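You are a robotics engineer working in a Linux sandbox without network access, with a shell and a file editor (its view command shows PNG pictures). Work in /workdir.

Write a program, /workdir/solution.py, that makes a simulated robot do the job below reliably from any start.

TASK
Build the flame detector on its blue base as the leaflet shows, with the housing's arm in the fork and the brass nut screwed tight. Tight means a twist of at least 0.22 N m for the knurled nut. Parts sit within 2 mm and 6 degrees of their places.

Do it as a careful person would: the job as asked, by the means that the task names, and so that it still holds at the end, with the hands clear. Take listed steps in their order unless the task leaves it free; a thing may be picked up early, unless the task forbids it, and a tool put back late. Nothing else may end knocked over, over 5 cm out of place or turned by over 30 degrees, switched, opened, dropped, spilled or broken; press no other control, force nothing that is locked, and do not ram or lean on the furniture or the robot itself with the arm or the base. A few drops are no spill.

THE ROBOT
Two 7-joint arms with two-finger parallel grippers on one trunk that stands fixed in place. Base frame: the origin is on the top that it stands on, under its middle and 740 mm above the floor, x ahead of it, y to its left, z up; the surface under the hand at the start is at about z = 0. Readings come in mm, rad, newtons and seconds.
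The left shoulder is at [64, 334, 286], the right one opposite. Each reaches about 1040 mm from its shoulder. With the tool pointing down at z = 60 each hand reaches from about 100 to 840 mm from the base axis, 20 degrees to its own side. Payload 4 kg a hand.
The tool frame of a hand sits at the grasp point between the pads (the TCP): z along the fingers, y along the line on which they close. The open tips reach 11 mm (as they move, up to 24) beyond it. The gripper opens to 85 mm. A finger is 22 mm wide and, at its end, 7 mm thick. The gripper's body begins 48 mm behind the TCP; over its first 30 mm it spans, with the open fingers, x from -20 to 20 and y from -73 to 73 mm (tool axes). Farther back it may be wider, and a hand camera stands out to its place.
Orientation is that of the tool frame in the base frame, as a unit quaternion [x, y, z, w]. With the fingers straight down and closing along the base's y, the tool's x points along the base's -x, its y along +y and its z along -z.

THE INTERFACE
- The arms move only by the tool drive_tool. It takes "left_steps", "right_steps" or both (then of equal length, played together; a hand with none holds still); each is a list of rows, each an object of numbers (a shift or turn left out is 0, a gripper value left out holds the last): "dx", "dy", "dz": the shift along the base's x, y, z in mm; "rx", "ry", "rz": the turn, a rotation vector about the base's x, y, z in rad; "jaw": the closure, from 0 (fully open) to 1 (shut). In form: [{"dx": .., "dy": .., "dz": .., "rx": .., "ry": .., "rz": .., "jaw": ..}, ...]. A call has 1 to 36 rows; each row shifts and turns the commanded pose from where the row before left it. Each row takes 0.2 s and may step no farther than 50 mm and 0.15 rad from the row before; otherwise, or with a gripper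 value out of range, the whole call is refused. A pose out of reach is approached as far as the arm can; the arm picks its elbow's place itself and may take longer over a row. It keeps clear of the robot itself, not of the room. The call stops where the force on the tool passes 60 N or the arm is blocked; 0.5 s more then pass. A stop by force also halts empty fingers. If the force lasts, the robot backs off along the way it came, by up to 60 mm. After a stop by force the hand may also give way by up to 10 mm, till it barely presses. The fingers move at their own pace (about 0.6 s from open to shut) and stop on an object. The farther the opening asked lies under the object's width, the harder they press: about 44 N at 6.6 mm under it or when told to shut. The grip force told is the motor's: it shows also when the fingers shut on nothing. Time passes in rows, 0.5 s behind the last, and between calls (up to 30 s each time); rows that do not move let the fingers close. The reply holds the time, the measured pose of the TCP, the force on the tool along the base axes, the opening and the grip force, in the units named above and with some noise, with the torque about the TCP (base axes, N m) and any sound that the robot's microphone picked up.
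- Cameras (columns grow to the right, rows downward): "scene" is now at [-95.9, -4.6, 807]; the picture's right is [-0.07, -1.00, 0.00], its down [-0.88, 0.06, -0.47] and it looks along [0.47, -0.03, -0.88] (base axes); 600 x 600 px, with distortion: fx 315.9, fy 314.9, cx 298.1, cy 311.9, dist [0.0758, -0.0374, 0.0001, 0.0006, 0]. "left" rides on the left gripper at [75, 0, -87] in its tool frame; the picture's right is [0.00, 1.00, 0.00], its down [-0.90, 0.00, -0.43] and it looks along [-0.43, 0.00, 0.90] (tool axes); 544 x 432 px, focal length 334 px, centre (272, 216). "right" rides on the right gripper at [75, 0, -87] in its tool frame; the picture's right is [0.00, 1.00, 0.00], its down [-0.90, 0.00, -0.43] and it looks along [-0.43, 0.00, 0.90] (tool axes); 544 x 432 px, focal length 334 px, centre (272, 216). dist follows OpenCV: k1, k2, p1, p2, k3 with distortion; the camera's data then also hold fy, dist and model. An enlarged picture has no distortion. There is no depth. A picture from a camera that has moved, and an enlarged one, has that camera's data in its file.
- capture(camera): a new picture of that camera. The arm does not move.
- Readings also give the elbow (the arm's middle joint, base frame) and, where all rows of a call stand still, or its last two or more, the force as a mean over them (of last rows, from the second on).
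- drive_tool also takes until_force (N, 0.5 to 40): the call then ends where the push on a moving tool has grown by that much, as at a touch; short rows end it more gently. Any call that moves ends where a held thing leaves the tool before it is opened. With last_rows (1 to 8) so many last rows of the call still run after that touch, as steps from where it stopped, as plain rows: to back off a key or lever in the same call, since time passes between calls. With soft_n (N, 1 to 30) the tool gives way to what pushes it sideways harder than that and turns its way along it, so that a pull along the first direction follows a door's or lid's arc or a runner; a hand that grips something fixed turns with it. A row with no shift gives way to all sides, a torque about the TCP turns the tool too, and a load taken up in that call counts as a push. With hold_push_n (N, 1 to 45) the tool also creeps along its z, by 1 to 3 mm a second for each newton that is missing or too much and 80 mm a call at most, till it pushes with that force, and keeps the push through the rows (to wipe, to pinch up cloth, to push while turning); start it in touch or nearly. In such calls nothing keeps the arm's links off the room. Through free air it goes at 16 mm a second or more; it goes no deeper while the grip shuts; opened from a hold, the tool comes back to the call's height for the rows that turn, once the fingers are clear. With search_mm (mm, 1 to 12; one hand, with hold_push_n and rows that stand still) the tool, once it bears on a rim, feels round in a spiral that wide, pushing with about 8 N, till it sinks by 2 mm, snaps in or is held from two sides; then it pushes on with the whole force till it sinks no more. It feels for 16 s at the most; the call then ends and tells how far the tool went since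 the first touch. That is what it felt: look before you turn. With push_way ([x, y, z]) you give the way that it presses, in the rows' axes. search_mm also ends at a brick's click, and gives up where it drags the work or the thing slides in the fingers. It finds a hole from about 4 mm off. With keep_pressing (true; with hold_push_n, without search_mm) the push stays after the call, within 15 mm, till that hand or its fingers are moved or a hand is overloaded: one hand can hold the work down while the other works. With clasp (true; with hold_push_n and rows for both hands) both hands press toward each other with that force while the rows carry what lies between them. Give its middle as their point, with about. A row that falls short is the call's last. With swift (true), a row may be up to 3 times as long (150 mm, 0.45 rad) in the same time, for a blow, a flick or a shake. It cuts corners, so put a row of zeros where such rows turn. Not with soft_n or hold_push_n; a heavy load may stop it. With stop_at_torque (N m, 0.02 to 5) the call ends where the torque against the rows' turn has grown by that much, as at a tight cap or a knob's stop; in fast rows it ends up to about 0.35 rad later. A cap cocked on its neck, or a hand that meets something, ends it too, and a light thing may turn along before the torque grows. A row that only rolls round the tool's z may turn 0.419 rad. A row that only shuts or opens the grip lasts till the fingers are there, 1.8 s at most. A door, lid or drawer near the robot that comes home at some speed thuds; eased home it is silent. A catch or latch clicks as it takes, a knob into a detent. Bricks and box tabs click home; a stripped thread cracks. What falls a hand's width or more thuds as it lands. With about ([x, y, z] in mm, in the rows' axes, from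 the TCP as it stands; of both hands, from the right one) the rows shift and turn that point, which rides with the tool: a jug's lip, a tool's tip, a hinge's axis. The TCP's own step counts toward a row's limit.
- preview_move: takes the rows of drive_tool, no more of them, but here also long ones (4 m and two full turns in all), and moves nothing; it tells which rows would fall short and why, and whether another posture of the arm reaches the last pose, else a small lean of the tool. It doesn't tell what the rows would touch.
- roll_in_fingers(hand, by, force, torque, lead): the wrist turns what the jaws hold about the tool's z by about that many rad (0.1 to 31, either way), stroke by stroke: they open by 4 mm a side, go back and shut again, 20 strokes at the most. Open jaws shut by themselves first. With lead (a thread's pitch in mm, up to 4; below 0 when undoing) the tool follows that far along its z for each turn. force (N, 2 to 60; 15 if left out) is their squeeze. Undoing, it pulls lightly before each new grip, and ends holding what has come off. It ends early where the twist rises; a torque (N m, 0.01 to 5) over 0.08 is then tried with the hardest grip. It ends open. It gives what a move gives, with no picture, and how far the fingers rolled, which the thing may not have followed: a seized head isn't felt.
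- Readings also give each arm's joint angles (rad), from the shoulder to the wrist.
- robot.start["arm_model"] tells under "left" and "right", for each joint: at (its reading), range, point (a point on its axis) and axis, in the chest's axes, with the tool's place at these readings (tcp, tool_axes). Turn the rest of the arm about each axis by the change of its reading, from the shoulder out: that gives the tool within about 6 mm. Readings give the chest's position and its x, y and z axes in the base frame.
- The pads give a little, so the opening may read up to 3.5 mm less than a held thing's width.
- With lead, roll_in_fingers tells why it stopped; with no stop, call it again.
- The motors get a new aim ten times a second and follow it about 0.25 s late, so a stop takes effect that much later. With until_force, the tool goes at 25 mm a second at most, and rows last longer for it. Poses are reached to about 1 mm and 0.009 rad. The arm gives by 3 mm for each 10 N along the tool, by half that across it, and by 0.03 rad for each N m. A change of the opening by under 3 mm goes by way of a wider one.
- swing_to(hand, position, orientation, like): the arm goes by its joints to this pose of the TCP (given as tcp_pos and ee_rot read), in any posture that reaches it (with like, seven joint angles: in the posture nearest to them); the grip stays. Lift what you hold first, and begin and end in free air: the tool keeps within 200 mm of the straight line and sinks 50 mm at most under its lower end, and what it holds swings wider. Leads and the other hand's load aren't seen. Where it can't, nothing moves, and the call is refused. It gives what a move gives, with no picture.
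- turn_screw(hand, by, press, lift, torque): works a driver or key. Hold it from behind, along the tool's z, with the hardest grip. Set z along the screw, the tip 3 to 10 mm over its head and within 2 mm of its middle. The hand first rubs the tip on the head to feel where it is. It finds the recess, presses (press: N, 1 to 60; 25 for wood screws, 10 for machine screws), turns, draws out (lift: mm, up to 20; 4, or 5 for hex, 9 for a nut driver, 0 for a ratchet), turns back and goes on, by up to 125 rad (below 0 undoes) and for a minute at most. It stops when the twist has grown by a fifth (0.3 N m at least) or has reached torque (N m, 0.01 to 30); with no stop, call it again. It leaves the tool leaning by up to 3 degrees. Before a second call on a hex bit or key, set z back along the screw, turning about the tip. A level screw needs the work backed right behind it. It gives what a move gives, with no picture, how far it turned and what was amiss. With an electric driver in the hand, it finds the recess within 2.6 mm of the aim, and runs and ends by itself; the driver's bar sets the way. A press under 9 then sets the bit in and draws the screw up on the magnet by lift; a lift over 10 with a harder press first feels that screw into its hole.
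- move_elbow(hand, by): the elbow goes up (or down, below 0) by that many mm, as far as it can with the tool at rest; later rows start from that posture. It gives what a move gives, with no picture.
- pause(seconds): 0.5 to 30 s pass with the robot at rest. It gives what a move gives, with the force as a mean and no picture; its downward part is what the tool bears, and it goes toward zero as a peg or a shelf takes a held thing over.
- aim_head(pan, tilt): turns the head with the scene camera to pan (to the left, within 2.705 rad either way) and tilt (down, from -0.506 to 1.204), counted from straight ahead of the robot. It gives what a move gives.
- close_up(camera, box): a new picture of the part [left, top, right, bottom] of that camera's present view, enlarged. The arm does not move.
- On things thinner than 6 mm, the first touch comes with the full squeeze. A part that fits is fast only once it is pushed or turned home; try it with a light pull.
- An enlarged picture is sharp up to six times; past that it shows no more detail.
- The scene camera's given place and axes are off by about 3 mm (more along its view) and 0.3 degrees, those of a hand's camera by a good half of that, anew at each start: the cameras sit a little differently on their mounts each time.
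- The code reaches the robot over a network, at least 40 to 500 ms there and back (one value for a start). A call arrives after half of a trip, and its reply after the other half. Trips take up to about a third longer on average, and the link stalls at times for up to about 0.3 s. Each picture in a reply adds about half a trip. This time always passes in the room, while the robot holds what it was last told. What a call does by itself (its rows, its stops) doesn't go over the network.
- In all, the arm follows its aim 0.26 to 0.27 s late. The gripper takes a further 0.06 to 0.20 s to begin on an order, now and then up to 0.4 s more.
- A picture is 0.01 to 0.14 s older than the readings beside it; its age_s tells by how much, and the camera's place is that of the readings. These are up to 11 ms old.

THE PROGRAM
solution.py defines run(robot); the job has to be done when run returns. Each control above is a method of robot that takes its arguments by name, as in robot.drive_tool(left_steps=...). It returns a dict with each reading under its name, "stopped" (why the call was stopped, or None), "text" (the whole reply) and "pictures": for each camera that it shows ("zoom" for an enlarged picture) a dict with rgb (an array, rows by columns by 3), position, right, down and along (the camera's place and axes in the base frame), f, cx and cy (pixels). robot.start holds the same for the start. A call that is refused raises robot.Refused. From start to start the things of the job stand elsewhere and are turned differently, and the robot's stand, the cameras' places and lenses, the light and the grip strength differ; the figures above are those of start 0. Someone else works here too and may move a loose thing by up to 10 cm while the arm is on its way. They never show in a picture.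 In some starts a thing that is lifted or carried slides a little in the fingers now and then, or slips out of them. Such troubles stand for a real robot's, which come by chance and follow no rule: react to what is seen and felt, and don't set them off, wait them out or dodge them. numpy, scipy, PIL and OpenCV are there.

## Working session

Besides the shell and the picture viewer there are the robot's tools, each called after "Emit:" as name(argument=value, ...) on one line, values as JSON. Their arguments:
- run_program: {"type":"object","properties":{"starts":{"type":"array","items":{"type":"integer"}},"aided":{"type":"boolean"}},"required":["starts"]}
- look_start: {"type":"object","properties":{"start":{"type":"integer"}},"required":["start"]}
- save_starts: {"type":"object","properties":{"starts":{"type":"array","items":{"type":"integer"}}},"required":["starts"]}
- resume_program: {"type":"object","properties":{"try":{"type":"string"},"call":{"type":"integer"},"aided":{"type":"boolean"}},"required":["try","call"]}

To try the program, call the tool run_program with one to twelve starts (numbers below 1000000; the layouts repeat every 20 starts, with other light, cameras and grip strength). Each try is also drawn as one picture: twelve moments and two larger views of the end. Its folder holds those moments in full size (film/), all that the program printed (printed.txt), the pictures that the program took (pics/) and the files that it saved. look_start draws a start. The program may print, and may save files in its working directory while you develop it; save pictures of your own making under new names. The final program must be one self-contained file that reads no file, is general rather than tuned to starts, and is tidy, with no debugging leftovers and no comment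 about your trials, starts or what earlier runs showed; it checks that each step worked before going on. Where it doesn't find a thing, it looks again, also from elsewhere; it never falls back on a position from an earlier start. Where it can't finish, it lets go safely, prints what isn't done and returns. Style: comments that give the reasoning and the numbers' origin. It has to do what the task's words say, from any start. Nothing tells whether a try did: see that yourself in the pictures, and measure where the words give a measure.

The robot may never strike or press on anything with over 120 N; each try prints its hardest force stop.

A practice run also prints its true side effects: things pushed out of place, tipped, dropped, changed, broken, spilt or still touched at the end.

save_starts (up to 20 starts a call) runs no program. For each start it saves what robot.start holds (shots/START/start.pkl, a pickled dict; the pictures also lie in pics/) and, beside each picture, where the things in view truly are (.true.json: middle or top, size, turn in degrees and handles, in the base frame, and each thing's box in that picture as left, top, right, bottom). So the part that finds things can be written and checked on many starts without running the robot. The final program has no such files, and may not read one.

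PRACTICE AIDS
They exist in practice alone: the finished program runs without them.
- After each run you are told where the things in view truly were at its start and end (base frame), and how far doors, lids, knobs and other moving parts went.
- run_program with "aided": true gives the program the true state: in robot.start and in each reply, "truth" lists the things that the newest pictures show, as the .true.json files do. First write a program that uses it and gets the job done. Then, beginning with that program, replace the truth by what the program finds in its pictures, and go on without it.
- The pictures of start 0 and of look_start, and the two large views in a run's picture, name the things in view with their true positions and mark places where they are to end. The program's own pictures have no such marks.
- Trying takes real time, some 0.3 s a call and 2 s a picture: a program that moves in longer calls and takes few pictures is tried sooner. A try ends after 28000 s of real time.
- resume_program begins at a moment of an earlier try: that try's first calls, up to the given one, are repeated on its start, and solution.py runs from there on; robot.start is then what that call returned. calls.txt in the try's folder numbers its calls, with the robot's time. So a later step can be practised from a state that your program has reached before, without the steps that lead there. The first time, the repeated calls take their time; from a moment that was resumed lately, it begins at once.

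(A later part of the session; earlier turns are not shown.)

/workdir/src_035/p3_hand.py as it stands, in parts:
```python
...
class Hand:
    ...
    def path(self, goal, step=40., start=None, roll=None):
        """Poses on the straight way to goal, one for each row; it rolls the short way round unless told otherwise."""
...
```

```bash
cd /workdir && sed -n 1600,1924p solution.py
```

```text
            if sure and self.missed is None:  # it was there, so the survey is out of date
                break
        self.missed, self.strayed = [*places, self.base.middle][0], True
        raise Trouble(f'the {part.name} is not where it was seen')

    def find_strayed(self, step):
        """The step's part, if it has been left in or on what is built so far."""
        point = apply(self.base.pose, (0, 0, step.entry))
        if not (hand := self.visit(point, 85)):
            raise Trouble('the base cannot be looked at')
        return (self.inspect(hand, step) or step is STEPS[2] and self.peer(hand) or
                self.sight(hand, step.part, point, 35, [step.seat, *np.arange(PLATE_TOP, self.top() + 6, 13)]))

    def check(self, hand, thing):
        """Measures the thing again from where the hand is now."""
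        view = hand.look(thing.middle, thing.part.reach + 8)
        screens = hand.fingers() + self.solids()
        views = thing.views[-1:] + [view]
        match = with_arm(rest_level(refit(thing.part, thing.pose, views, FREE, screens), views, screens), view, screens)
        if match.share < SEEN:
            raise Trouble(f'the {thing.part.name} is no longer where it was seen')
        thing.pose, thing.views = match.pose, views

    def check_load(self, hand):
        """Measures how the part sits in the fingers."""
        part, tool = hand.load.part, hand.pose
        if not hand.holding:
            raise Trouble(f'the {part.name} is not in the fingers')
        T = tool @ hand.load.pose
        view = hand.look(apply(T, part.middle), part.reach + 14)
        match = with_arm(spot_held(part, T, view, tool, hand.fingers()), view, hand.fingers())
        if match.share < FAINT:
            raise Trouble(f'the {part.name} cannot be made out in the fingers')
        hand.load = Match(part, inv(tool) @ match.pose)

    def aim_at(self, hand, step):
        """Moves the detector's model to where its guide for this step is seen: the arms and the play add 3 mm."""
        own = hand.fingers() + (placed(hand.load.part.solids, hand.pose @ hand.load.pose) if hand.load else [])
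        seen = False
        for part in [BASE] if step.guide is BASE else dict.fromkeys((BASE, HOUSING, step.guide)):
            if part in (BASE, HOUSING):
                height, half = (25, 80) if part is BASE else (step.entry - 8, 42)
                view = hand.look(apply(self.base.pose, height * UP), half)
            elif not seen:  # a small guide is easily mistaken, so it only refines what a large part has shown
                break
            T = next(m.pose for m in self.stack() if m.part is part)
            match = spot_near(part, T, view, own + self.solids(part), 1 if seen else 7, LEVEL)
            moved = (match.pose - T)[:2, 3]
            if match.share > (FAINT if part is BASE else SEEN) and not (seen and np.linalg.norm(moved) > 2.5):
                self.base.pose, seen = match.pose if part is BASE else shift(*moved) @ self.base.pose, True
        if not seen:
            raise Trouble('the base is not where it was')

    def inspect(self, hand, step, z=None):
        """The step's part if it is seen in its place (or at height z), else None."""
        part, T = step.part, self.base.pose @ shift(z=z or step.seat)
        view, screens = hand.look(apply(T, part.middle), part.reach + 12), self.solids() + hand.fingers()
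        if part is not HOUSING:
            T = spun(part, spot_near(part.plain, T, view, screens, 4, LEVEL).pose, view, screens)
        match = refit(part, T, [view], (1.5, 1.5, 3, .1, .1, .1), screens, leaps=(1.5, 1.5, 3, 0, 0, 0))
        match = with_arm(match, view, screens)
        return match if real(match, view, screens) and self.seated(step, match) else None

    def peer(self, hand):
        """A ring that lies anyhow in the housing's bore, else None."""
        rim = apply(self.base.pose, RIM * UP)
        view = hand.look(rim, 26)
        housing = spot_near(HOUSING, self.stack()[-1].pose, view, [], 4, LEVEL).pose
        screens = placed(HOUSING.solids, housing)
        match = spot_in_bore(apply(housing, HOUSING.height * UP), view, screens)
        return match if real(match, view, screens) else None

    def in_mouth(self, match):
        """Whether the match is a ring in the housing's bore, or at most its own height over that."""
        on_axis = np.linalg.norm((match.middle - self.base.middle)[:2]) < 7
        return match.part is RING and on_axis and 72 < match.middle[2] < 100

    def seated(self, step, match):
        """Whether the match is at its seat. One view gives heights to 2 mm; a stuck part leans or is 4 too high."""
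        T = inv(self.base.pose) @ match.pose
        if step is STEPS[2] and self.in_mouth(match) and abs(T[2, 2]) > .7:  # if askew, the tube presses it flat
            return match.middle[2] < RIM - 5
        low = NUT_HOME if step.part is NUT else step.seat  # the nut may be on its way down the thread
        return (np.hypot(*T[:2, 3]) < 5 and low - 3 < T[2, 3] < step.seat + 3 and tilt(T) < .1 and
                (step.part is not HOUSING or abs(heading(T[:3, 0])) < .1))

    # -- taking and putting

    def landings(self, hand, step, grip, cloud, give=0.):
        """The ways to put the step's part in, at each spin that looks as in the leaflet."""
        seats = [self.base.pose @ shift(z=step.seat) @ spin(a) for a in around(step.part.folds or 12)]
        return list(landings(hand, step.part, grip, seats, step.latest + give - step.seat, cloud))

    def plan(self, step, thing):
        """The hand and grip that take the thing straight to its place, or else at least off its spot, or None."""
        hands, cloud = self.costs(thing.middle), self.cloud(thing)
        at_base = nearby(cloud, self.base.middle)

        def to_seat(hand, grip):
            return min((f[0] for f in self.landings(hand, step, grip, at_base)), default=np.inf)

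        def to_mat(hand, grip):
            return min((f[0] for f in leans(righted(Match(thing.part, inv(grip))))), default=np.inf)

        return (len(self.tried) % 4 < 3 and choose_grip(hands, thing, cloud, to_seat, self.tried) or
                choose_grip(hands, thing, cloud, to_mat, self.tried))

    def shove(self, thing):
        """Pushes a part that the fingers cannot get round away from what it lies against."""
        stroke = choose_shove(self.costs(thing.middle), thing, self.cloud(thing))
        if not stroke:
            raise Trouble(f'the {thing.part.name} can be neither gripped nor pushed where it is')
        hand, start, end = stroke
        self.travel(hand, shift(z=BACK) @ start, opening=1)
        hand.settle(shift(z=20) @ start, 1)
        if not hand.feel(start, 4, 3):
            hand.feel(end, 5, 3)
        hand.move(shift(z=40) @ hand.pose, 10)
        thing.pose = shift(*.6 * (end - start)[:3, 3]) @ thing.pose

    def touch_rim(self, step, turns, opening):
        """Lowers the finger tips on to the housing's rim, turned by one of the turns; gives the hand."""
        hand = next(h for h in self.hands if not h.parked)
        rim = shift(*self.base.pose[:2, 3], RIM + tip_reach(opening))
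        goal = self.easiest(hand, [rim @ spin(a) @ DOWN for a in turns])
        self.travel(hand, shift(z=30) @ goal, opening=opening)
        self.aim_at(hand, step)
        goal[:2, 3] = self.base.pose[:2, 3]
        hand.settle(shift(z=18) @ goal)
        hand.feel(shift(z=-2.5) @ goal, 6, 1.5)
        return hand

    def press(self, step):
        """A ring that is let go in the housing's mouth may cock there; the finger tips push it level with the rim."""
        self.let_go(self.touch_rim(step, around(12), 14.5))  # at that opening they pass the tube and bear on the ring

    def fish(self, step, ring):
        """A ring that falls into the housing stands on edge, 2.5 mm proud of the rim; the tips pinch it there."""
        hand = self.touch_rim(step, heading(ring.pose[:3, 2]) + around(2) + np.pi / 2, 18)
        below_tips = shift(z=tip_reach(RING.height) + 9) @ pose(turn((np.pi / 2, 0, 0)))
        self.lift(hand, Match(RING, below_tips @ shift(*-RING.middle)), RING.height, UP)
        self.set_down(hand)

    def pick(self, hand, thing, grip):
        part, (width, middle) = thing.part, span(thing.part, grip)
        self.tried.append((hand, thing.pose @ grip))
        if hand.fix is None:
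            self.calibrate(hand)
        self.travel(hand, thing.pose @ grip @ shift(z=-BACK), opening=width + SPARE + 6)
        self.check(hand, thing)
        near = shift(z=max(apply(inv(grip), part.skin)[:, 2].min() - tip_reach(width) - 6, -BACK))
        hand.move(thing.pose @ grip @ near, opening=width + SPARE)
        hand.settle(thing.pose @ grip @ near, 1, 2)
        for _ in range(3):  # the nearest view is the best, so the grip follows it
            if hand.feel(thing.pose @ grip, 5, 4):
                if np.linalg.norm((thing.pose @ grip - hand.pose)[:3, 3]) > 4.5:
                    raise Trouble(f'the fingers touched something on their way to the {part.name}')
                grip = inv(thing.pose) @ shift(z=1.5) @ thing.pose @ grip  # so near, it is what the part lies on
            goal = thing.pose @ grip
            hand.settle(goal, .7, .5)
            self.check(hand, thing)
            if np.linalg.norm((thing.pose @ grip - goal)[:3, 3]) < 1.8:
                break
        held = inv(hand.pose) @ thing.pose
        self.lift(hand, Match(part, shift(y=-apply(held, middle)[1]) @ held), width,
                  thing.pose[:3, 2] if tilt(thing.pose) < .2 else UP)  # along its axis, as it may stand in a socket

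    def lift(self, hand, load, width, way):
        """Shuts the fingers on the load, which is given in the tool frame, and lifts it that way."""
        hand.jaws(max(width - 9, 2))  # 6.6 mm under the width give the full squeeze, and the pads yield about 2
        self.forget(apply(hand.pose, load.middle))
        hand.load = righted(load)
        hand.move(shift(*30 * way) @ hand.aim, 10)
        self.check_load(hand)

    def let_go(self, hand):
        """Opens and backs off along the fingers, far enough to see the part clear of them."""
        if hand.load or hand.reading('gripper_force') > 5:
            hand.jaws(hand.opening + SPARE + 1)
        hand.load = None
        hand.move(hand.aim @ shift(z=-28), 8)
        hand.move(hand.aim @ shift(z=-20), opening=70 if lowest(hand.aim, hand_boxes(70)).min() > 50 else None)

    def set_down(self, hand):
        """Puts the load on a free place of the mat."""
        goal = choose_rest(hand, self.hands, self.cloud())
        if goal is None:
            raise Trouble(f'there is no room to put the {hand.load.part.name} down')
        self.travel(hand, shift(z=40) @ goal)
        hand.feel(shift(z=-1.5) @ goal, 4, 3)
        put = Match(hand.load.part, hand.pose @ hand.load.pose)
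        self.let_go(hand)
        self.note(put)
        self.strayed, self.tried = False, []

    def insert(self, hand, step):
        """Puts the load in its place, or so far into its guide that it slides home; False if it is held badly."""
        part, top = step.part, self.top()

        def tool(z):
            return self.base.pose @ shift(z=z - step.seat) @ seat @ inv(hand.load.pose)

        def deep_enough():
            return (hand.pose @ hand.load.pose)[2, 3] < min(step.latest + .9, step.seat + short + 2.5)

        for _ in range(4):
            held = hand.load.pose
            if not (options := self.landings(hand, step, inv(held), nearby(self.cloud(), self.base.middle), .9)):
                return False
            _, seat, short = min(options, key=lambda o: o[0] + .3 * abs(hand.roll_to(o[1] @ inv(held))))
            seat = inv(self.base.pose) @ seat
            self.strayed = True
            self.travel(hand, tool(top + HOVER))
            self.check_load(hand)
            if np.abs(apply(hand.load.pose, part.skin) - apply(held, part.skin)).max() > 3:  # it slid on the way
                continue
            self.aim_at(hand, step)
            hand.settle(tool(max(top, step.entry + 9) + 3), .8)
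            if not hand.feel(tool(step.entry + 2.5), 6, 3):
                hand.settle(tool(step.entry + 2.5), .4)
                if not hand.feel(tool(step.seat + short - 1.3), 8, 1.5) and short:
                    hand.settle(tool((hand.pose @ hand.load.pose)[2, 3]), .6, 9)  # it is to drop, so it must hang true
            if hand.holding and not deep_enough():  # it stands on a rim, so the hand feels round for the hole
                hand.feel_round()
            if not hand.holding:
                raise Trouble(f'the {part.name} left the fingers')
            if deep_enough():
                self.let_go(hand)
                return True
            hand.move(shift(z=top + 14 - (hand.pose @ hand.load.pose)[2, 3]) @ hand.pose, 6)
        raise Trouble(f'the {part.name} does not go in')

    def screw(self, step, nut):
        """Runs the nut down its thread and tightens it; gives the nut as it is seen afterwards."""
        hand = next(h for h in self.hands if not h.parked)
        height = min(nut.pose[2, 3], step.seat)
        grip = self.easiest(hand, [shift(*nut.pose[:2, 3], height) @ spin(a) @ grips(NUT)[0][1] for a in around(12)])
        self.travel(hand, grip @ shift(z=-40), opening=56)
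        hand.settle(grip @ shift(z=-18), 1)
        if hand.feel(grip, 5, 4):
            raise Trouble('the fingers touched something on their way to the nut')
        hand.settle(grip)
        tight = False
        for _ in range(6):  # it is tight once the twist rises with hardly any turn
            reply = hand.call('roll_in_fingers', hand=hand.name, by=31, force=15, torque=TIGHT, lead=LEAD)
            height -= LEAD * reply['fingers rolled'] / (2 * np.pi)
            if tight := 'torque asked' in (reply['stopped'] or '') and abs(reply['fingers rolled']) < .3:
                break
        if tight and height > NUT_HOME + 3:  # tight too early, so it is cocked: it is undone for the next try
            hand.call('roll_in_fingers', hand=hand.name, by=-12, force=30, lead=-LEAD)
            tight = False
        self.let_go(hand)
        nut = self.inspect(hand, step, NUT_HOME)
        if not (tight and nut and nut.pose[2, 3] < NUT_HOME + 2.5):
            raise Trouble('the nut is not screwed home')
        return nut

    def build(self, step):
        """One try at the step: it ends with the part in place, or moved to where it can be gripped better."""
        thing = self.find_strayed(step) if self.strayed else None
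        self.strayed = thing is not None and thing.share > .6  # a doubtful match is gone for only once
        if not (thing and self.seated(step, thing)):
            thing = thing or self.find(step.part)
            if self.in_mouth(thing) and abs(thing.pose[2, 2]) <= .7 and thing.middle[2] < RIM:
                return self.fish(step, thing)
            if not (choice := self.plan(step, thing)):
                return self.press(step) if self.in_mouth(thing) else self.shove(thing)
            hand, grip = choice
            self.pick(hand, thing, grip)
            if not self.insert(hand, step):
                return self.set_down(hand)
            if not (thing := self.inspect(hand, step)) and step.part is RING:
                self.press(step)
                thing = self.inspect(hand, step)
            if not thing:
                return None  # the next try looks where it has got to
        self.forget(thing.middle)
        if step.part is NUT:
            thing = self.screw(step, thing)
        z = NUT_HOME if step.part is NUT else step.seat
        self.built.append(Match(step.part, shift(z=z) @ spin(heading((inv(self.base.pose) @ thing.pose)[:3, 0]))))
        self.strayed, self.tried, self.in_vain = False, [], []

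    def recover(self):
        """Frees the hands and looks at the table anew."""
        for hand in self.hands if self.base else ():
            hand.aim = hand.pose
            if hand.holding:
                hand.move(shift(z=25) @ hand.aim, 6)
                self.set_down(hand)
            elif not hand.parked:
                self.let_go(hand)
        self.survey()

    def leave(self):
        """Lowers whatever is still held till it touches, lets go, and takes the hands away."""
        for hand in self.hands:
            with suppress(Trouble):
                if hand.holding:
                    hand.feel(shift(z=-lowest(hand.pose, with_load(hand)).min()) @ hand.pose, 4, 5)
                    self.let_go(hand)
                self.park(hand)

    def run(self):
        last = 'the table has not been looked at'
        troubled = True
        for _ in range(TRIES):
            try:
                if troubled:
                    self.recover()
                troubled = False
                self.build(STEPS[len(self.built)])
            except Exception as trouble:  # whatever it was, the hands are freed and the table is looked at anew
                troubled, last = True, str(trouble)
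            if not self.needed():
                break
        self.leave()
        if self.needed():
            print(f'Not done: {", ".join(part.name for part in self.needed())}. The last trouble: {last}.')
        else:
            print('The detector is built and its nut is tight.')


def run(robot):
    Job(robot).run()
```

```bash
cd /workdir && ls runs/036_start202/pics | head -80; ls runs/036_start202/pics | wc -l; ls runs/036_start202/film; head -20 runs/036_start202/calls.txt; cat runs/036_start202/pics/$(ls runs/036_start202/pics | grep json | sed -n 30p)
```

```text
000_left.json
000_left.png
000_right.json
000_right.png
000_scene.json
000_scene.png
008_scene.json
008_scene.png
009_zoom.json
009_zoom.png
010_zoom.json
010_zoom.png
011_zoom.json
011_zoom.png
012_zoom.json
012_zoom.png
013_zoom.json
013_zoom.png
014_zoom.json
014_zoom.png
015_zoom.json
015_zoom.png
016_zoom.json
016_zoom.png
017_zoom.json
017_zoom.png
018_zoom.json
018_zoom.png
019_zoom.json
019_zoom.png
020_zoom.json
020_zoom.png
026_zoom.json
026_zoom.png
031_zoom.json
031_zoom.png
037_zoom.json
037_zoom.png
041_zoom.json
041_zoom.png
044_zoom.json
044_zoom.png
049_zoom.json
049_zoom.png
053_zoom.json
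053_zoom.png
057_zoom.json
057_zoom.png
058_zoom.json
058_zoom.png
070_zoom.json
070_zoom.png
082_zoom.json
082_zoom.png
086_zoom.json
086_zoom.png
093_zoom.json
093_zoom.png
096_zoom.json
096_zoom.png
100_zoom.json
100_zoom.png
106_zoom.json
106_zoom.png
110_zoom.json
110_zoom.png
116_zoom.json
116_zoom.png
117_zoom.json
117_zoom.png
131_zoom.json
131_zoom.png
134_zoom.json
134_zoom.png
138_zoom.json
138_zoom.png
142_zoom.json
142_zoom.png
153_scene.json
153_scene.png
224
00_0s.png
01_47s.png
02_70s.png
03_100s.png
04_125s.png
05_158s.png
06_199s.png
07_250s.png
08_311s.png
09_388s.png
10_480s.png
11_646s.png
1 1.2 s drive_tool
2 9.0 s swing_to
3 10.4 s drive_tool
4 16.7 s swing_to
5 17.9 s aim_head
6 18.2 s capture
7 18.5 s close_up
8 18.9 s close_up
9 19.2 s close_up
10 19.6 s close_up
11 20.0 s close_up
12 20.3 s close_up
13 20.7 s close_up
14 21.0 s close_up
15 21.4 s close_up
16 21.8 s close_up
17 22.1 s close_up
18 22.5 s close_up
19 46.8 s preview_move
20 49.6 s drive_tool
{"position": [278.9, 224.5, 205.2], "right": [-0.7071, -0.7071, 0.0016], "down": [-0.6395, 0.6404, 0.4253], "along": [-0.3017, 0.2997, -0.905], "f": 540.4, "cx": 269.8, "cy": 242.7, "age_s": 0.115}
```

```bash
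cd /workdir && cat > /tmp/recov.py <<'E'
import glob, os, json, numpy as np
from PIL import Image, ImageDraw
rows=[]
for d in sorted(glob.glob('runs/036_start20?')+glob.glob('runs/038_start21?')):
    calls=[l.split() for l in open(d+'/calls.txt')]
    pics=[p for p in sorted(glob.glob(d+'/pics/*.png')) if not os.path.basename(p).startswith('000')]
    pc=[c for c in calls if c[3] in('capture','close_up')]
    if len(pc)!=len(pics): print(d,'mismatch',len(pc),len(pics))
    scenes=[i for i,p in enumerate(pics) if 'scene' in p]
    for s in scenes[1:]:
        rows.append((d,pc[s],[(pc[i],pics[i]) for i in range(s-5,s)],pics[s]))
print(len(rows))
W=300
for k in range(0,len(rows),5):
    part=rows[k:k+5]
    im=Image.new('RGB',(W*6,W*len(part)))
    dr=ImageDraw.Draw(im)
    for r,(d,c,zs,sc) in enumerate(part):
        for j,(cc,p) in enumerate(zs+[(c,sc)]):
            im.paste(Image.open(p).convert('RGB').resize((W,W)),(j*W,r*W))
            dr.rectangle((j*W,r*W,j*W+170,r*W+13),fill='black')
            dr.text((j*W+2,r*W+1),f'{d[-3:]} #{cc[0]} {cc[1]}s {os.path.basename(p)[:3]}',fill='yellow')
    im.save(f'/tmp/recov{k//5}.png')
E
python3 /tmp/recov.py
```

```text
14
```

View /tmp/recov0.png

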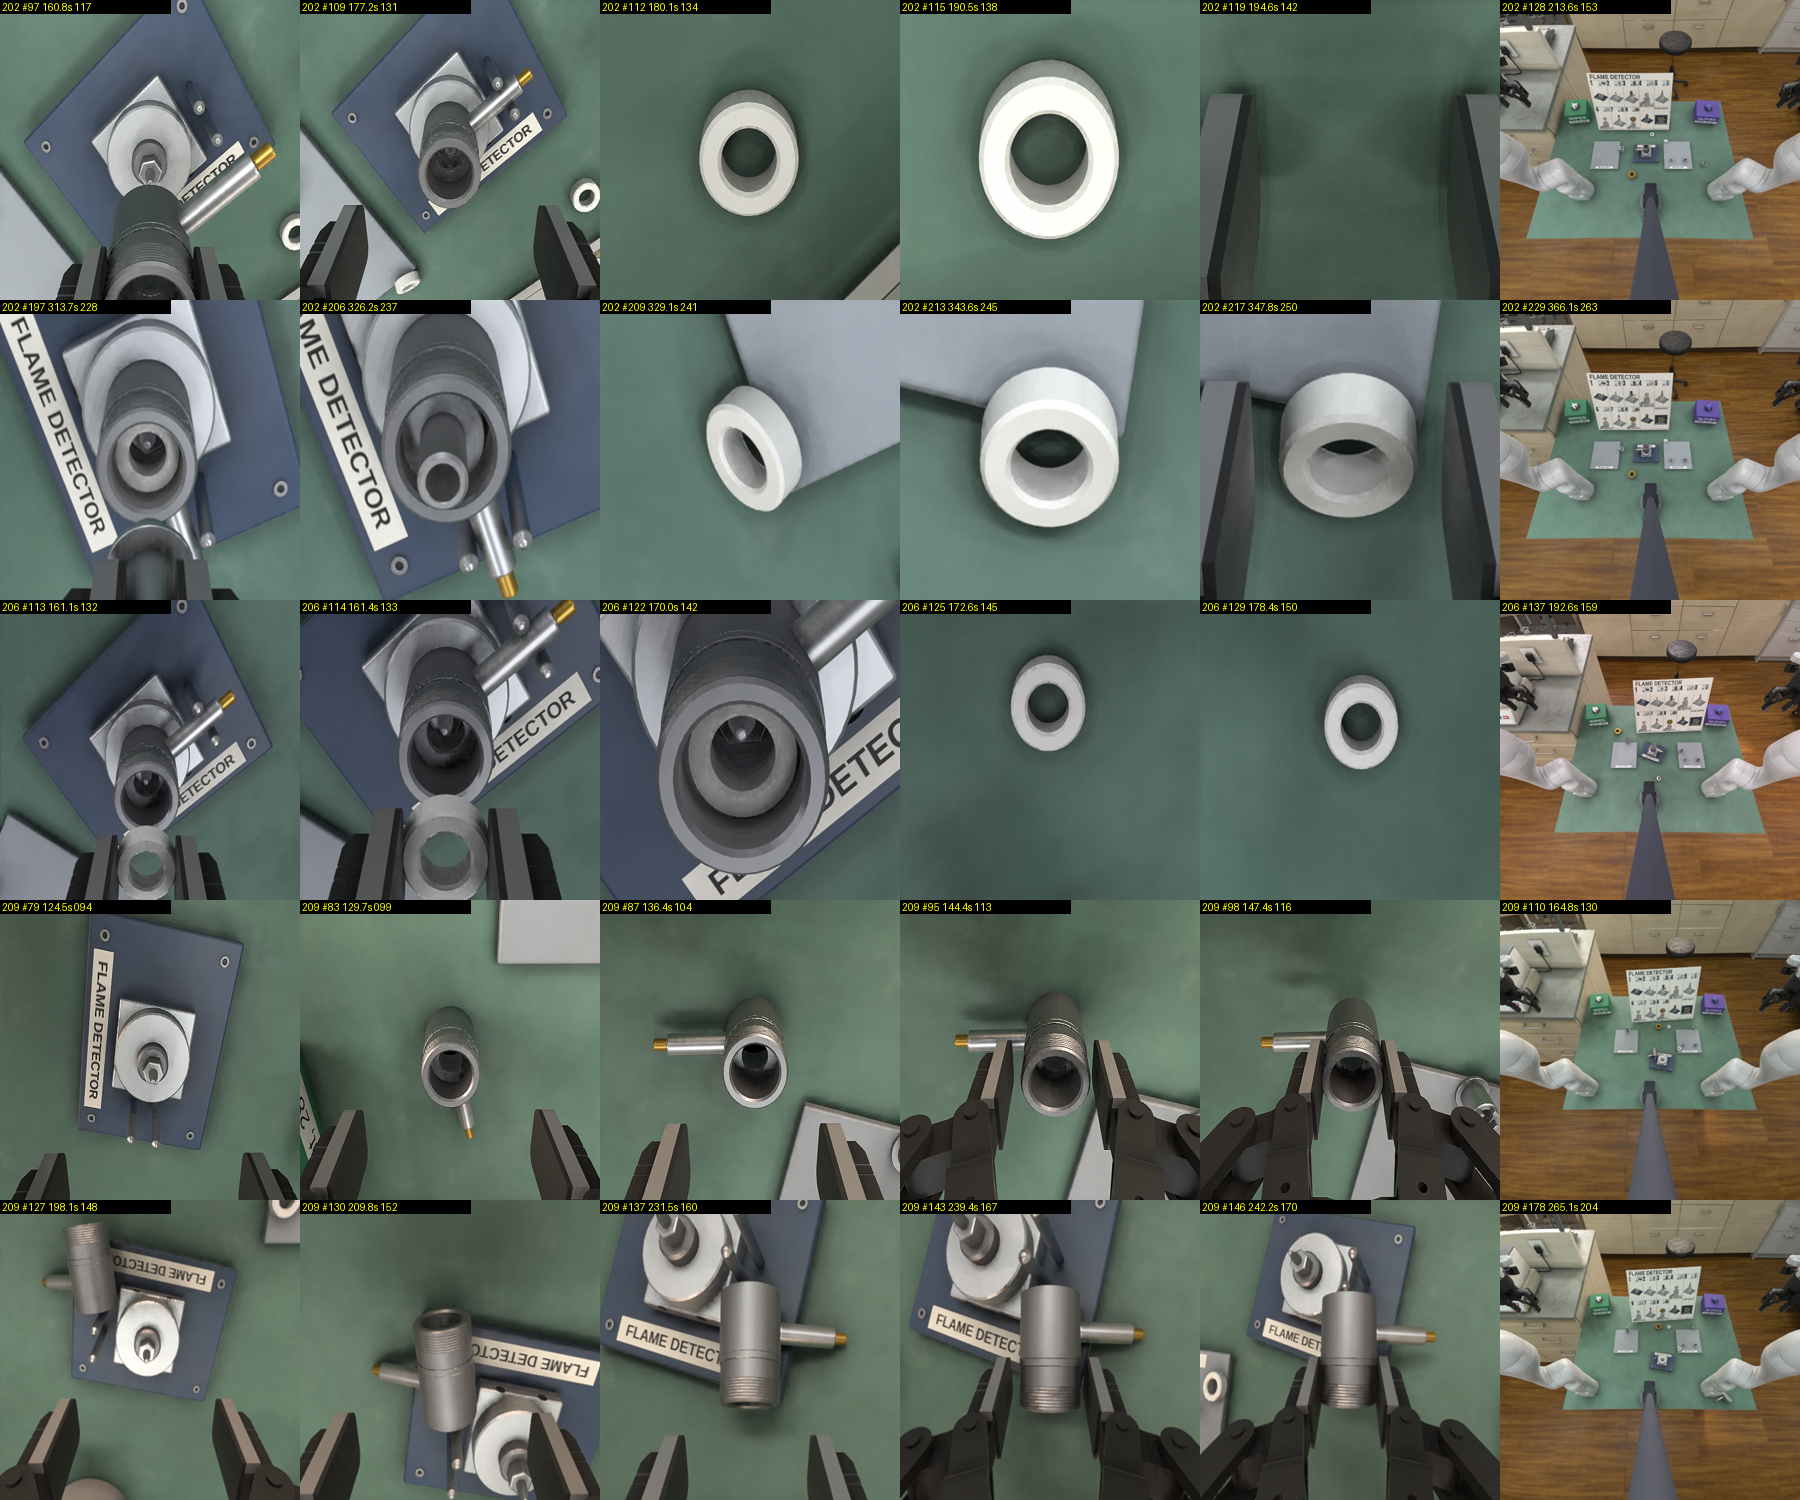

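View /tmp/recov1.png

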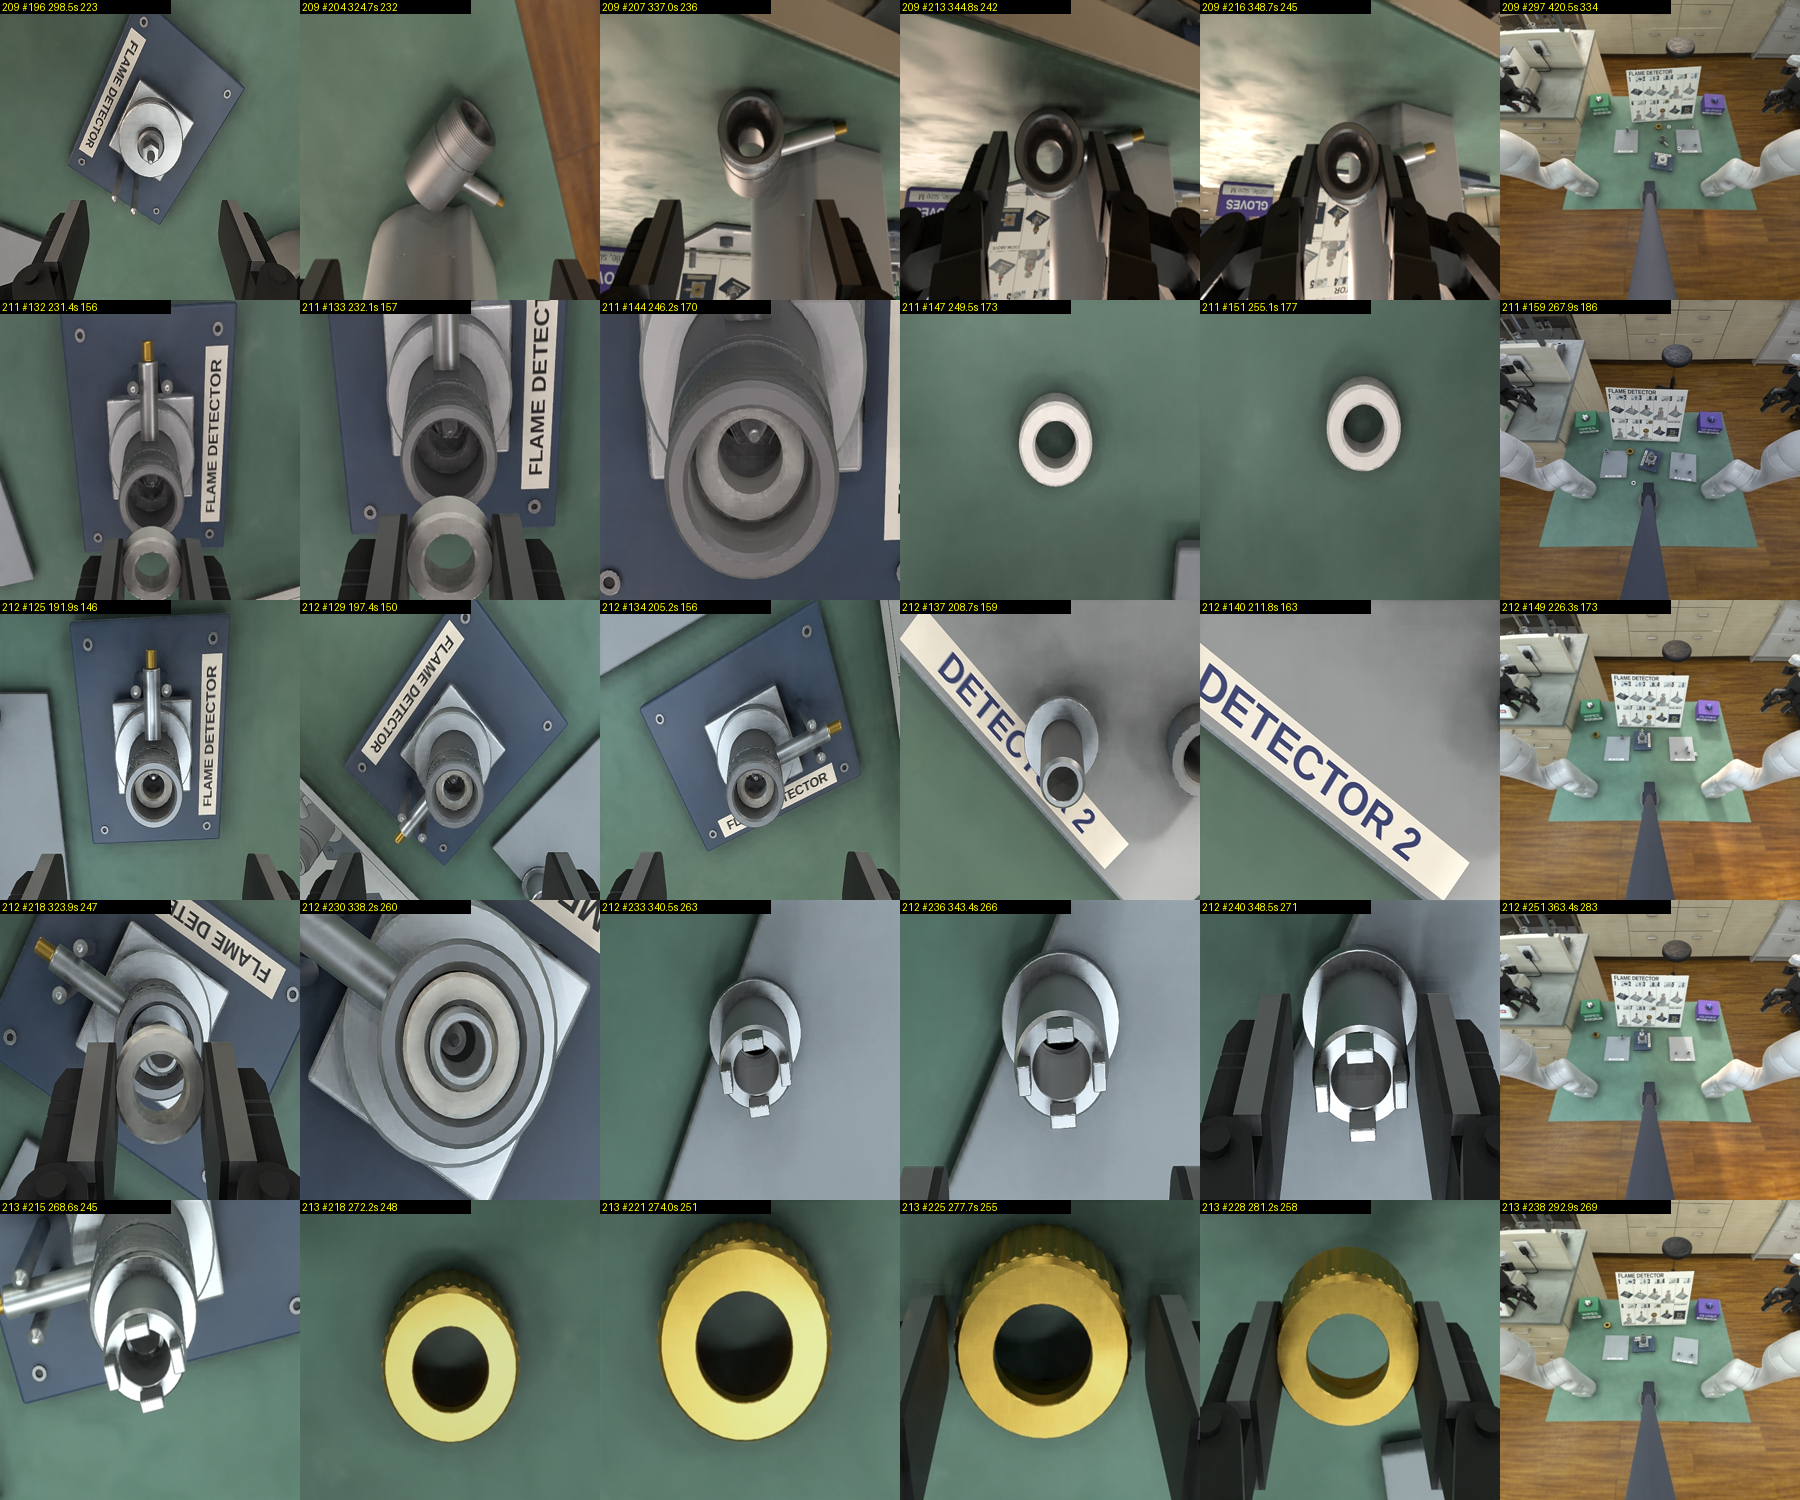

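View /tmp/recov2.png

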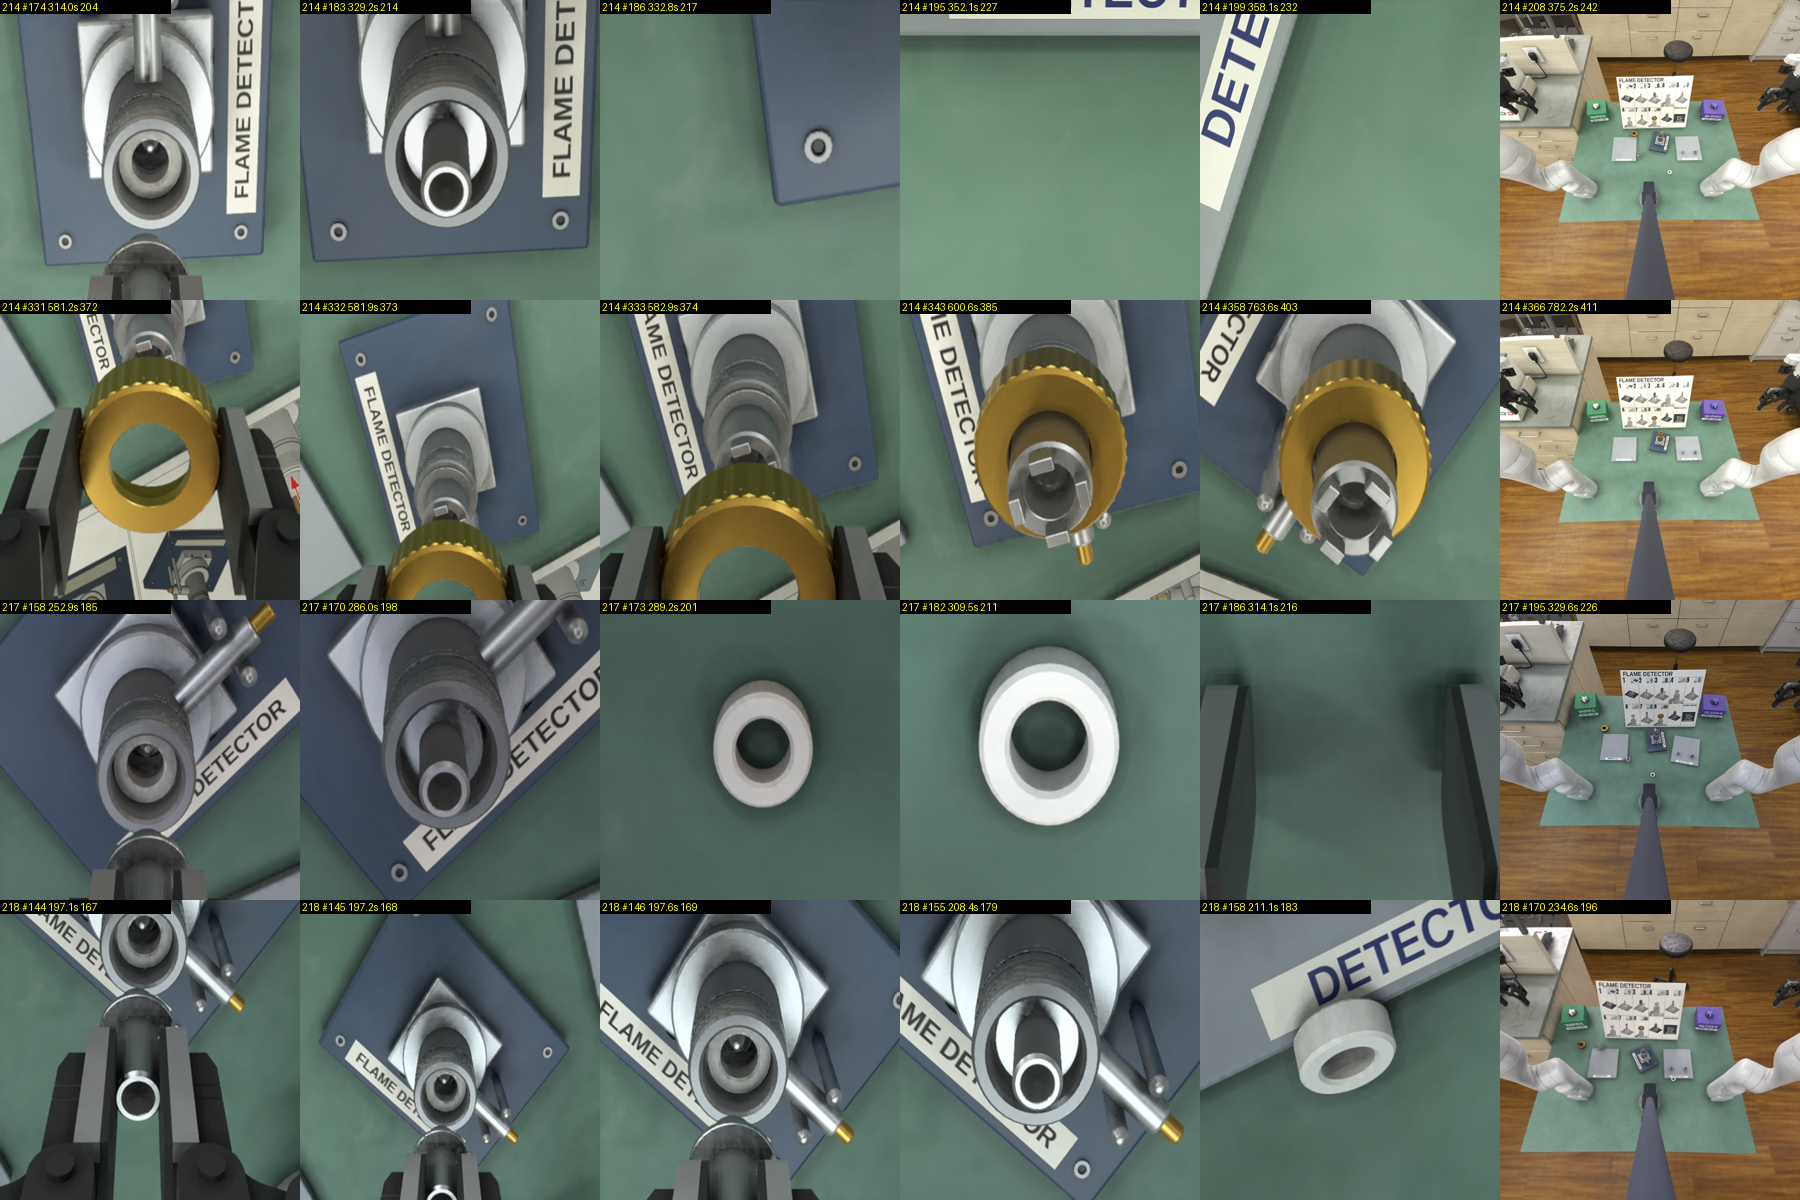

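```bash
cd /workdir && show(){ echo "== $1 $2-$3"; sed -n "$2,$3p" runs/$1/calls.txt | awk '{printf "%s:%s:%s  ", $1,$2,$4} END{print ""}' | fold -w 200; }; show 036_start202 213 230; show 036_start209 95 111; show 036_start209 143 179; show 036_start209 213 298; show 038_start212 236 252; show 038_start213 225 239; show 038_start214 340 398; show 038_start218 155 171; cat > /tmp/after.py <<'E'
import glob, os
from PIL import Image, ImageDraw
want=[('runs/036_start202',229),('runs/036_start209',297),('runs/038_start212',251),('runs/038_start214',366),('runs/038_start218',170),('runs/038_start213',238)]
W=300
im=Image.new('RGB',(W*6,W*len(want))); dr=ImageDraw.Draw(im)
for r,(d,n) in enumerate(want):
    calls=[l.split() for l in open(d+'/calls.txt')]
    pics=[p for p in sorted(glob.glob(d+'/pics/*.png')) if not os.path.basename(p).startswith('000')]
    pc=[c for c in calls if c[3] in('capture','close_up')]
    z=[(c,p) for c,p in zip(pc,pics) if int(c[0])>n+12][:6]
    for j,(cc,p) in enumerate(z):
        im.paste(Image.open(p).convert('RGB').resize((W,W)),(j*W,r*W))
        dr.rectangle((j*W,r*W,j*W+170,r*W+13),fill='black')
        dr.text((j*W+2,r*W+1),f'{d[-3:]} #{cc[0]} {cc[1]}s',fill='yellow')
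im.save('/tmp/after.png')
E
python3 /tmp/after.py
```

```text
== 036_start202 213-230
213:343.6:close_up  214:345.0:drive_tool  215:346.0:drive_tool  216:347.5:drive_tool  217:347.8:close_up  218:349.8:drive_tool  219:351.4:drive_tool  220:352.6:drive_tool  221:354.1:drive_tool  222:35
5.7:drive_tool  223:356.0:preview_move  224:358.8:drive_tool  225:361.5:drive_tool  226:362.9:drive_tool  227:364.6:swing_to  228:365.9:aim_head  229:366.1:capture  230:366.5:close_up  
== 036_start209 95-111
95:144.4:close_up  96:146.1:drive_tool  97:147.3:drive_tool  98:147.4:close_up  99:147.8:preview_move  100:150.6:drive_tool  101:152.6:drive_tool  102:153.7:drive_tool  103:155.1:drive_tool  104:156.4
:drive_tool  105:156.6:preview_move  106:159.6:drive_tool  107:161.7:drive_tool  108:163.6:swing_to  109:164.7:aim_head  110:164.8:capture  111:165.1:close_up  
== 036_start209 143-179
143:239.4:close_up  144:240.7:drive_tool  145:242.2:drive_tool  146:242.2:close_up  147:243.7:preview_move  148:246.3:drive_tool  149:248.9:drive_tool  150:250.9:drive_tool  151:251.9:swing_to  152:25
2.2:preview_move  153:252.4:preview_move  154:252.6:preview_move  155:252.7:preview_move  156:252.9:preview_move  157:253.2:preview_move  158:253.5:preview_move  159:253.6:preview_move  160:253.8:prev
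iew_move  161:254.0:preview_move  162:254.2:preview_move  163:254.3:preview_move  164:254.5:preview_move  165:254.6:preview_move  166:254.8:preview_move  167:254.9:preview_move  168:255.3:preview_move
  169:255.6:preview_move  170:255.8:preview_move  171:256.8:drive_tool  172:258.2:drive_tool  173:259.6:drive_tool  174:259.7:preview_move  175:260.7:drive_tool  176:263.8:swing_to  177:264.9:aim_head
  178:265.1:capture  179:265.2:close_up  
== 036_start209 213-298
213:344.8:close_up  214:347.1:drive_tool  215:348.5:drive_tool  216:348.7:close_up  217:357.4:drive_tool  218:358.2:drive_tool  219:359.2:drive_tool  220:360.1:drive_tool  221:366.3:drive_tool  222:37
5.1:swing_to  223:381.3:swing_to  224:381.4:preview_move  225:381.6:preview_move  226:381.7:preview_move  227:381.9:preview_move  228:382.1:preview_move  229:382.2:preview_move  230:382.4:preview_move
  231:382.5:preview_move  232:382.7:preview_move  233:382.8:preview_move  234:383.0:preview_move  235:383.2:preview_move  236:383.3:preview_move  237:383.5:preview_move  238:383.6:preview_move  239:38
3.8:preview_move  240:383.9:preview_move  241:384.1:preview_move  242:384.2:preview_move  243:384.4:preview_move  244:384.6:preview_move  245:384.7:preview_move  246:384.9:preview_move  247:385.1:prev
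iew_move  248:385.2:preview_move  249:385.4:preview_move  250:385.6:preview_move  251:385.7:preview_move  252:385.9:preview_move  253:386.1:preview_move  254:386.2:preview_move  255:386.4:preview_move
  256:386.6:preview_move  257:386.7:preview_move  258:386.9:preview_move  259:387.0:preview_move  260:387.2:preview_move  261:387.4:preview_move  262:387.5:preview_move  263:387.6:preview_move  264:38
7.8:preview_move  265:388.0:preview_move  266:388.1:preview_move  267:388.3:preview_move  268:388.5:preview_move  269:388.6:preview_move  270:388.8:preview_move  271:388.9:preview_move  272:389.1:prev
iew_move  273:389.2:preview_move  274:389.4:preview_move  275:389.6:preview_move  276:389.8:preview_move  277:390.1:preview_move  278:390.3:preview_move  279:390.5:preview_move  280:390.7:preview_move
  281:390.8:preview_move  282:391.0:preview_move  283:391.1:preview_move  284:392.8:drive_tool  285:393.6:preview_move  286:396.3:drive_tool  287:401.4:drive_tool  288:405.0:drive_tool  289:406.3:driv
e_tool  290:407.7:drive_tool  291:408.5:drive_tool  292:408.7:preview_move  293:411.5:drive_tool  294:413.2:drive_tool  295:419.2:swing_to  296:420.4:aim_head  297:420.5:capture  298:420.6:close_up  
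== 038_start212 236-252
236:343.4:close_up  237:345.2:drive_tool  238:347.5:drive_tool  239:348.4:drive_tool  240:348.5:close_up  241:350.1:drive_tool  242:351.8:drive_tool  243:352.9:drive_tool  244:354.3:drive_tool  245:35
5.2:drive_tool  246:355.4:preview_move  247:358.0:drive_tool  248:358.9:drive_tool  249:362.1:swing_to  250:363.2:aim_head  251:363.4:capture  252:363.6:close_up  
== 038_start213 225-239
225:277.7:close_up  226:279.7:drive_tool  227:281.1:drive_tool  228:281.2:close_up  229:281.6:preview_move  230:283.7:drive_tool  231:284.7:drive_tool  232:286.1:drive_tool  233:287.4:drive_tool  234:
287.5:preview_move  235:290.1:drive_tool  236:291.7:swing_to  237:292.8:aim_head  238:292.9:capture  239:292.9:close_up  
== 038_start214 340-398
340:596.5:drive_tool  341:598.4:drive_tool  342:600.1:drive_tool  343:600.6:close_up  344:601.9:preview_move  345:603.7:drive_tool  346:604.9:drive_tool  347:606.1:drive_tool  348:608.2:drive_tool  34
9:609.4:drive_tool  350:676.7:roll_in_fingers  351:704.0:roll_in_fingers  352:717.7:roll_in_fingers  353:731.8:roll_in_fingers  354:745.9:roll_in_fingers  355:760.0:roll_in_fingers  356:761.8:drive_to
ol  357:763.1:drive_tool  358:763.6:close_up  359:766.0:drive_tool  360:767.2:drive_tool  361:767.7:preview_move  362:770.8:drive_tool  363:773.8:drive_tool  364:780.2:swing_to  365:781.7:aim_head  36
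6:782.2:capture  367:782.9:close_up  368:783.6:close_up  369:784.3:close_up  370:785.1:close_up  371:785.8:close_up  372:786.5:close_up  373:787.2:close_up  374:787.9:close_up  375:788.6:close_up  376
:789.3:close_up  377:790.1:close_up  378:790.9:close_up  379:798.0:preview_move  380:801.1:drive_tool  381:803.4:drive_tool  382:803.9:close_up  383:805.0:preview_move  384:806.4:drive_tool  385:807.6
:drive_tool  386:808.9:drive_tool  387:810.9:drive_tool  388:812.1:drive_tool  389:813.4:drive_tool  390:814.6:drive_tool  391:827.4:roll_in_fingers  392:829.1:drive_tool  393:830.8:drive_tool  394:83
1.4:close_up  395:832.5:preview_move  396:835.6:drive_tool  397:837.2:drive_tool  398:839.2:swing_to  
== 038_start218 155-171
155:208.4:close_up  156:208.8:preview_move  157:211.1:drive_tool  158:211.1:close_up  159:219.3:preview_move  160:221.9:drive_tool  161:224.5:drive_tool  162:225.3:drive_tool  163:226.8:swing_to  164:
229.4:drive_tool  165:230.3:drive_tool  166:230.3:preview_move  167:231.9:drive_tool  168:233.4:swing_to  169:234.5:aim_head  170:234.6:capture  171:234.7:close_up  
```

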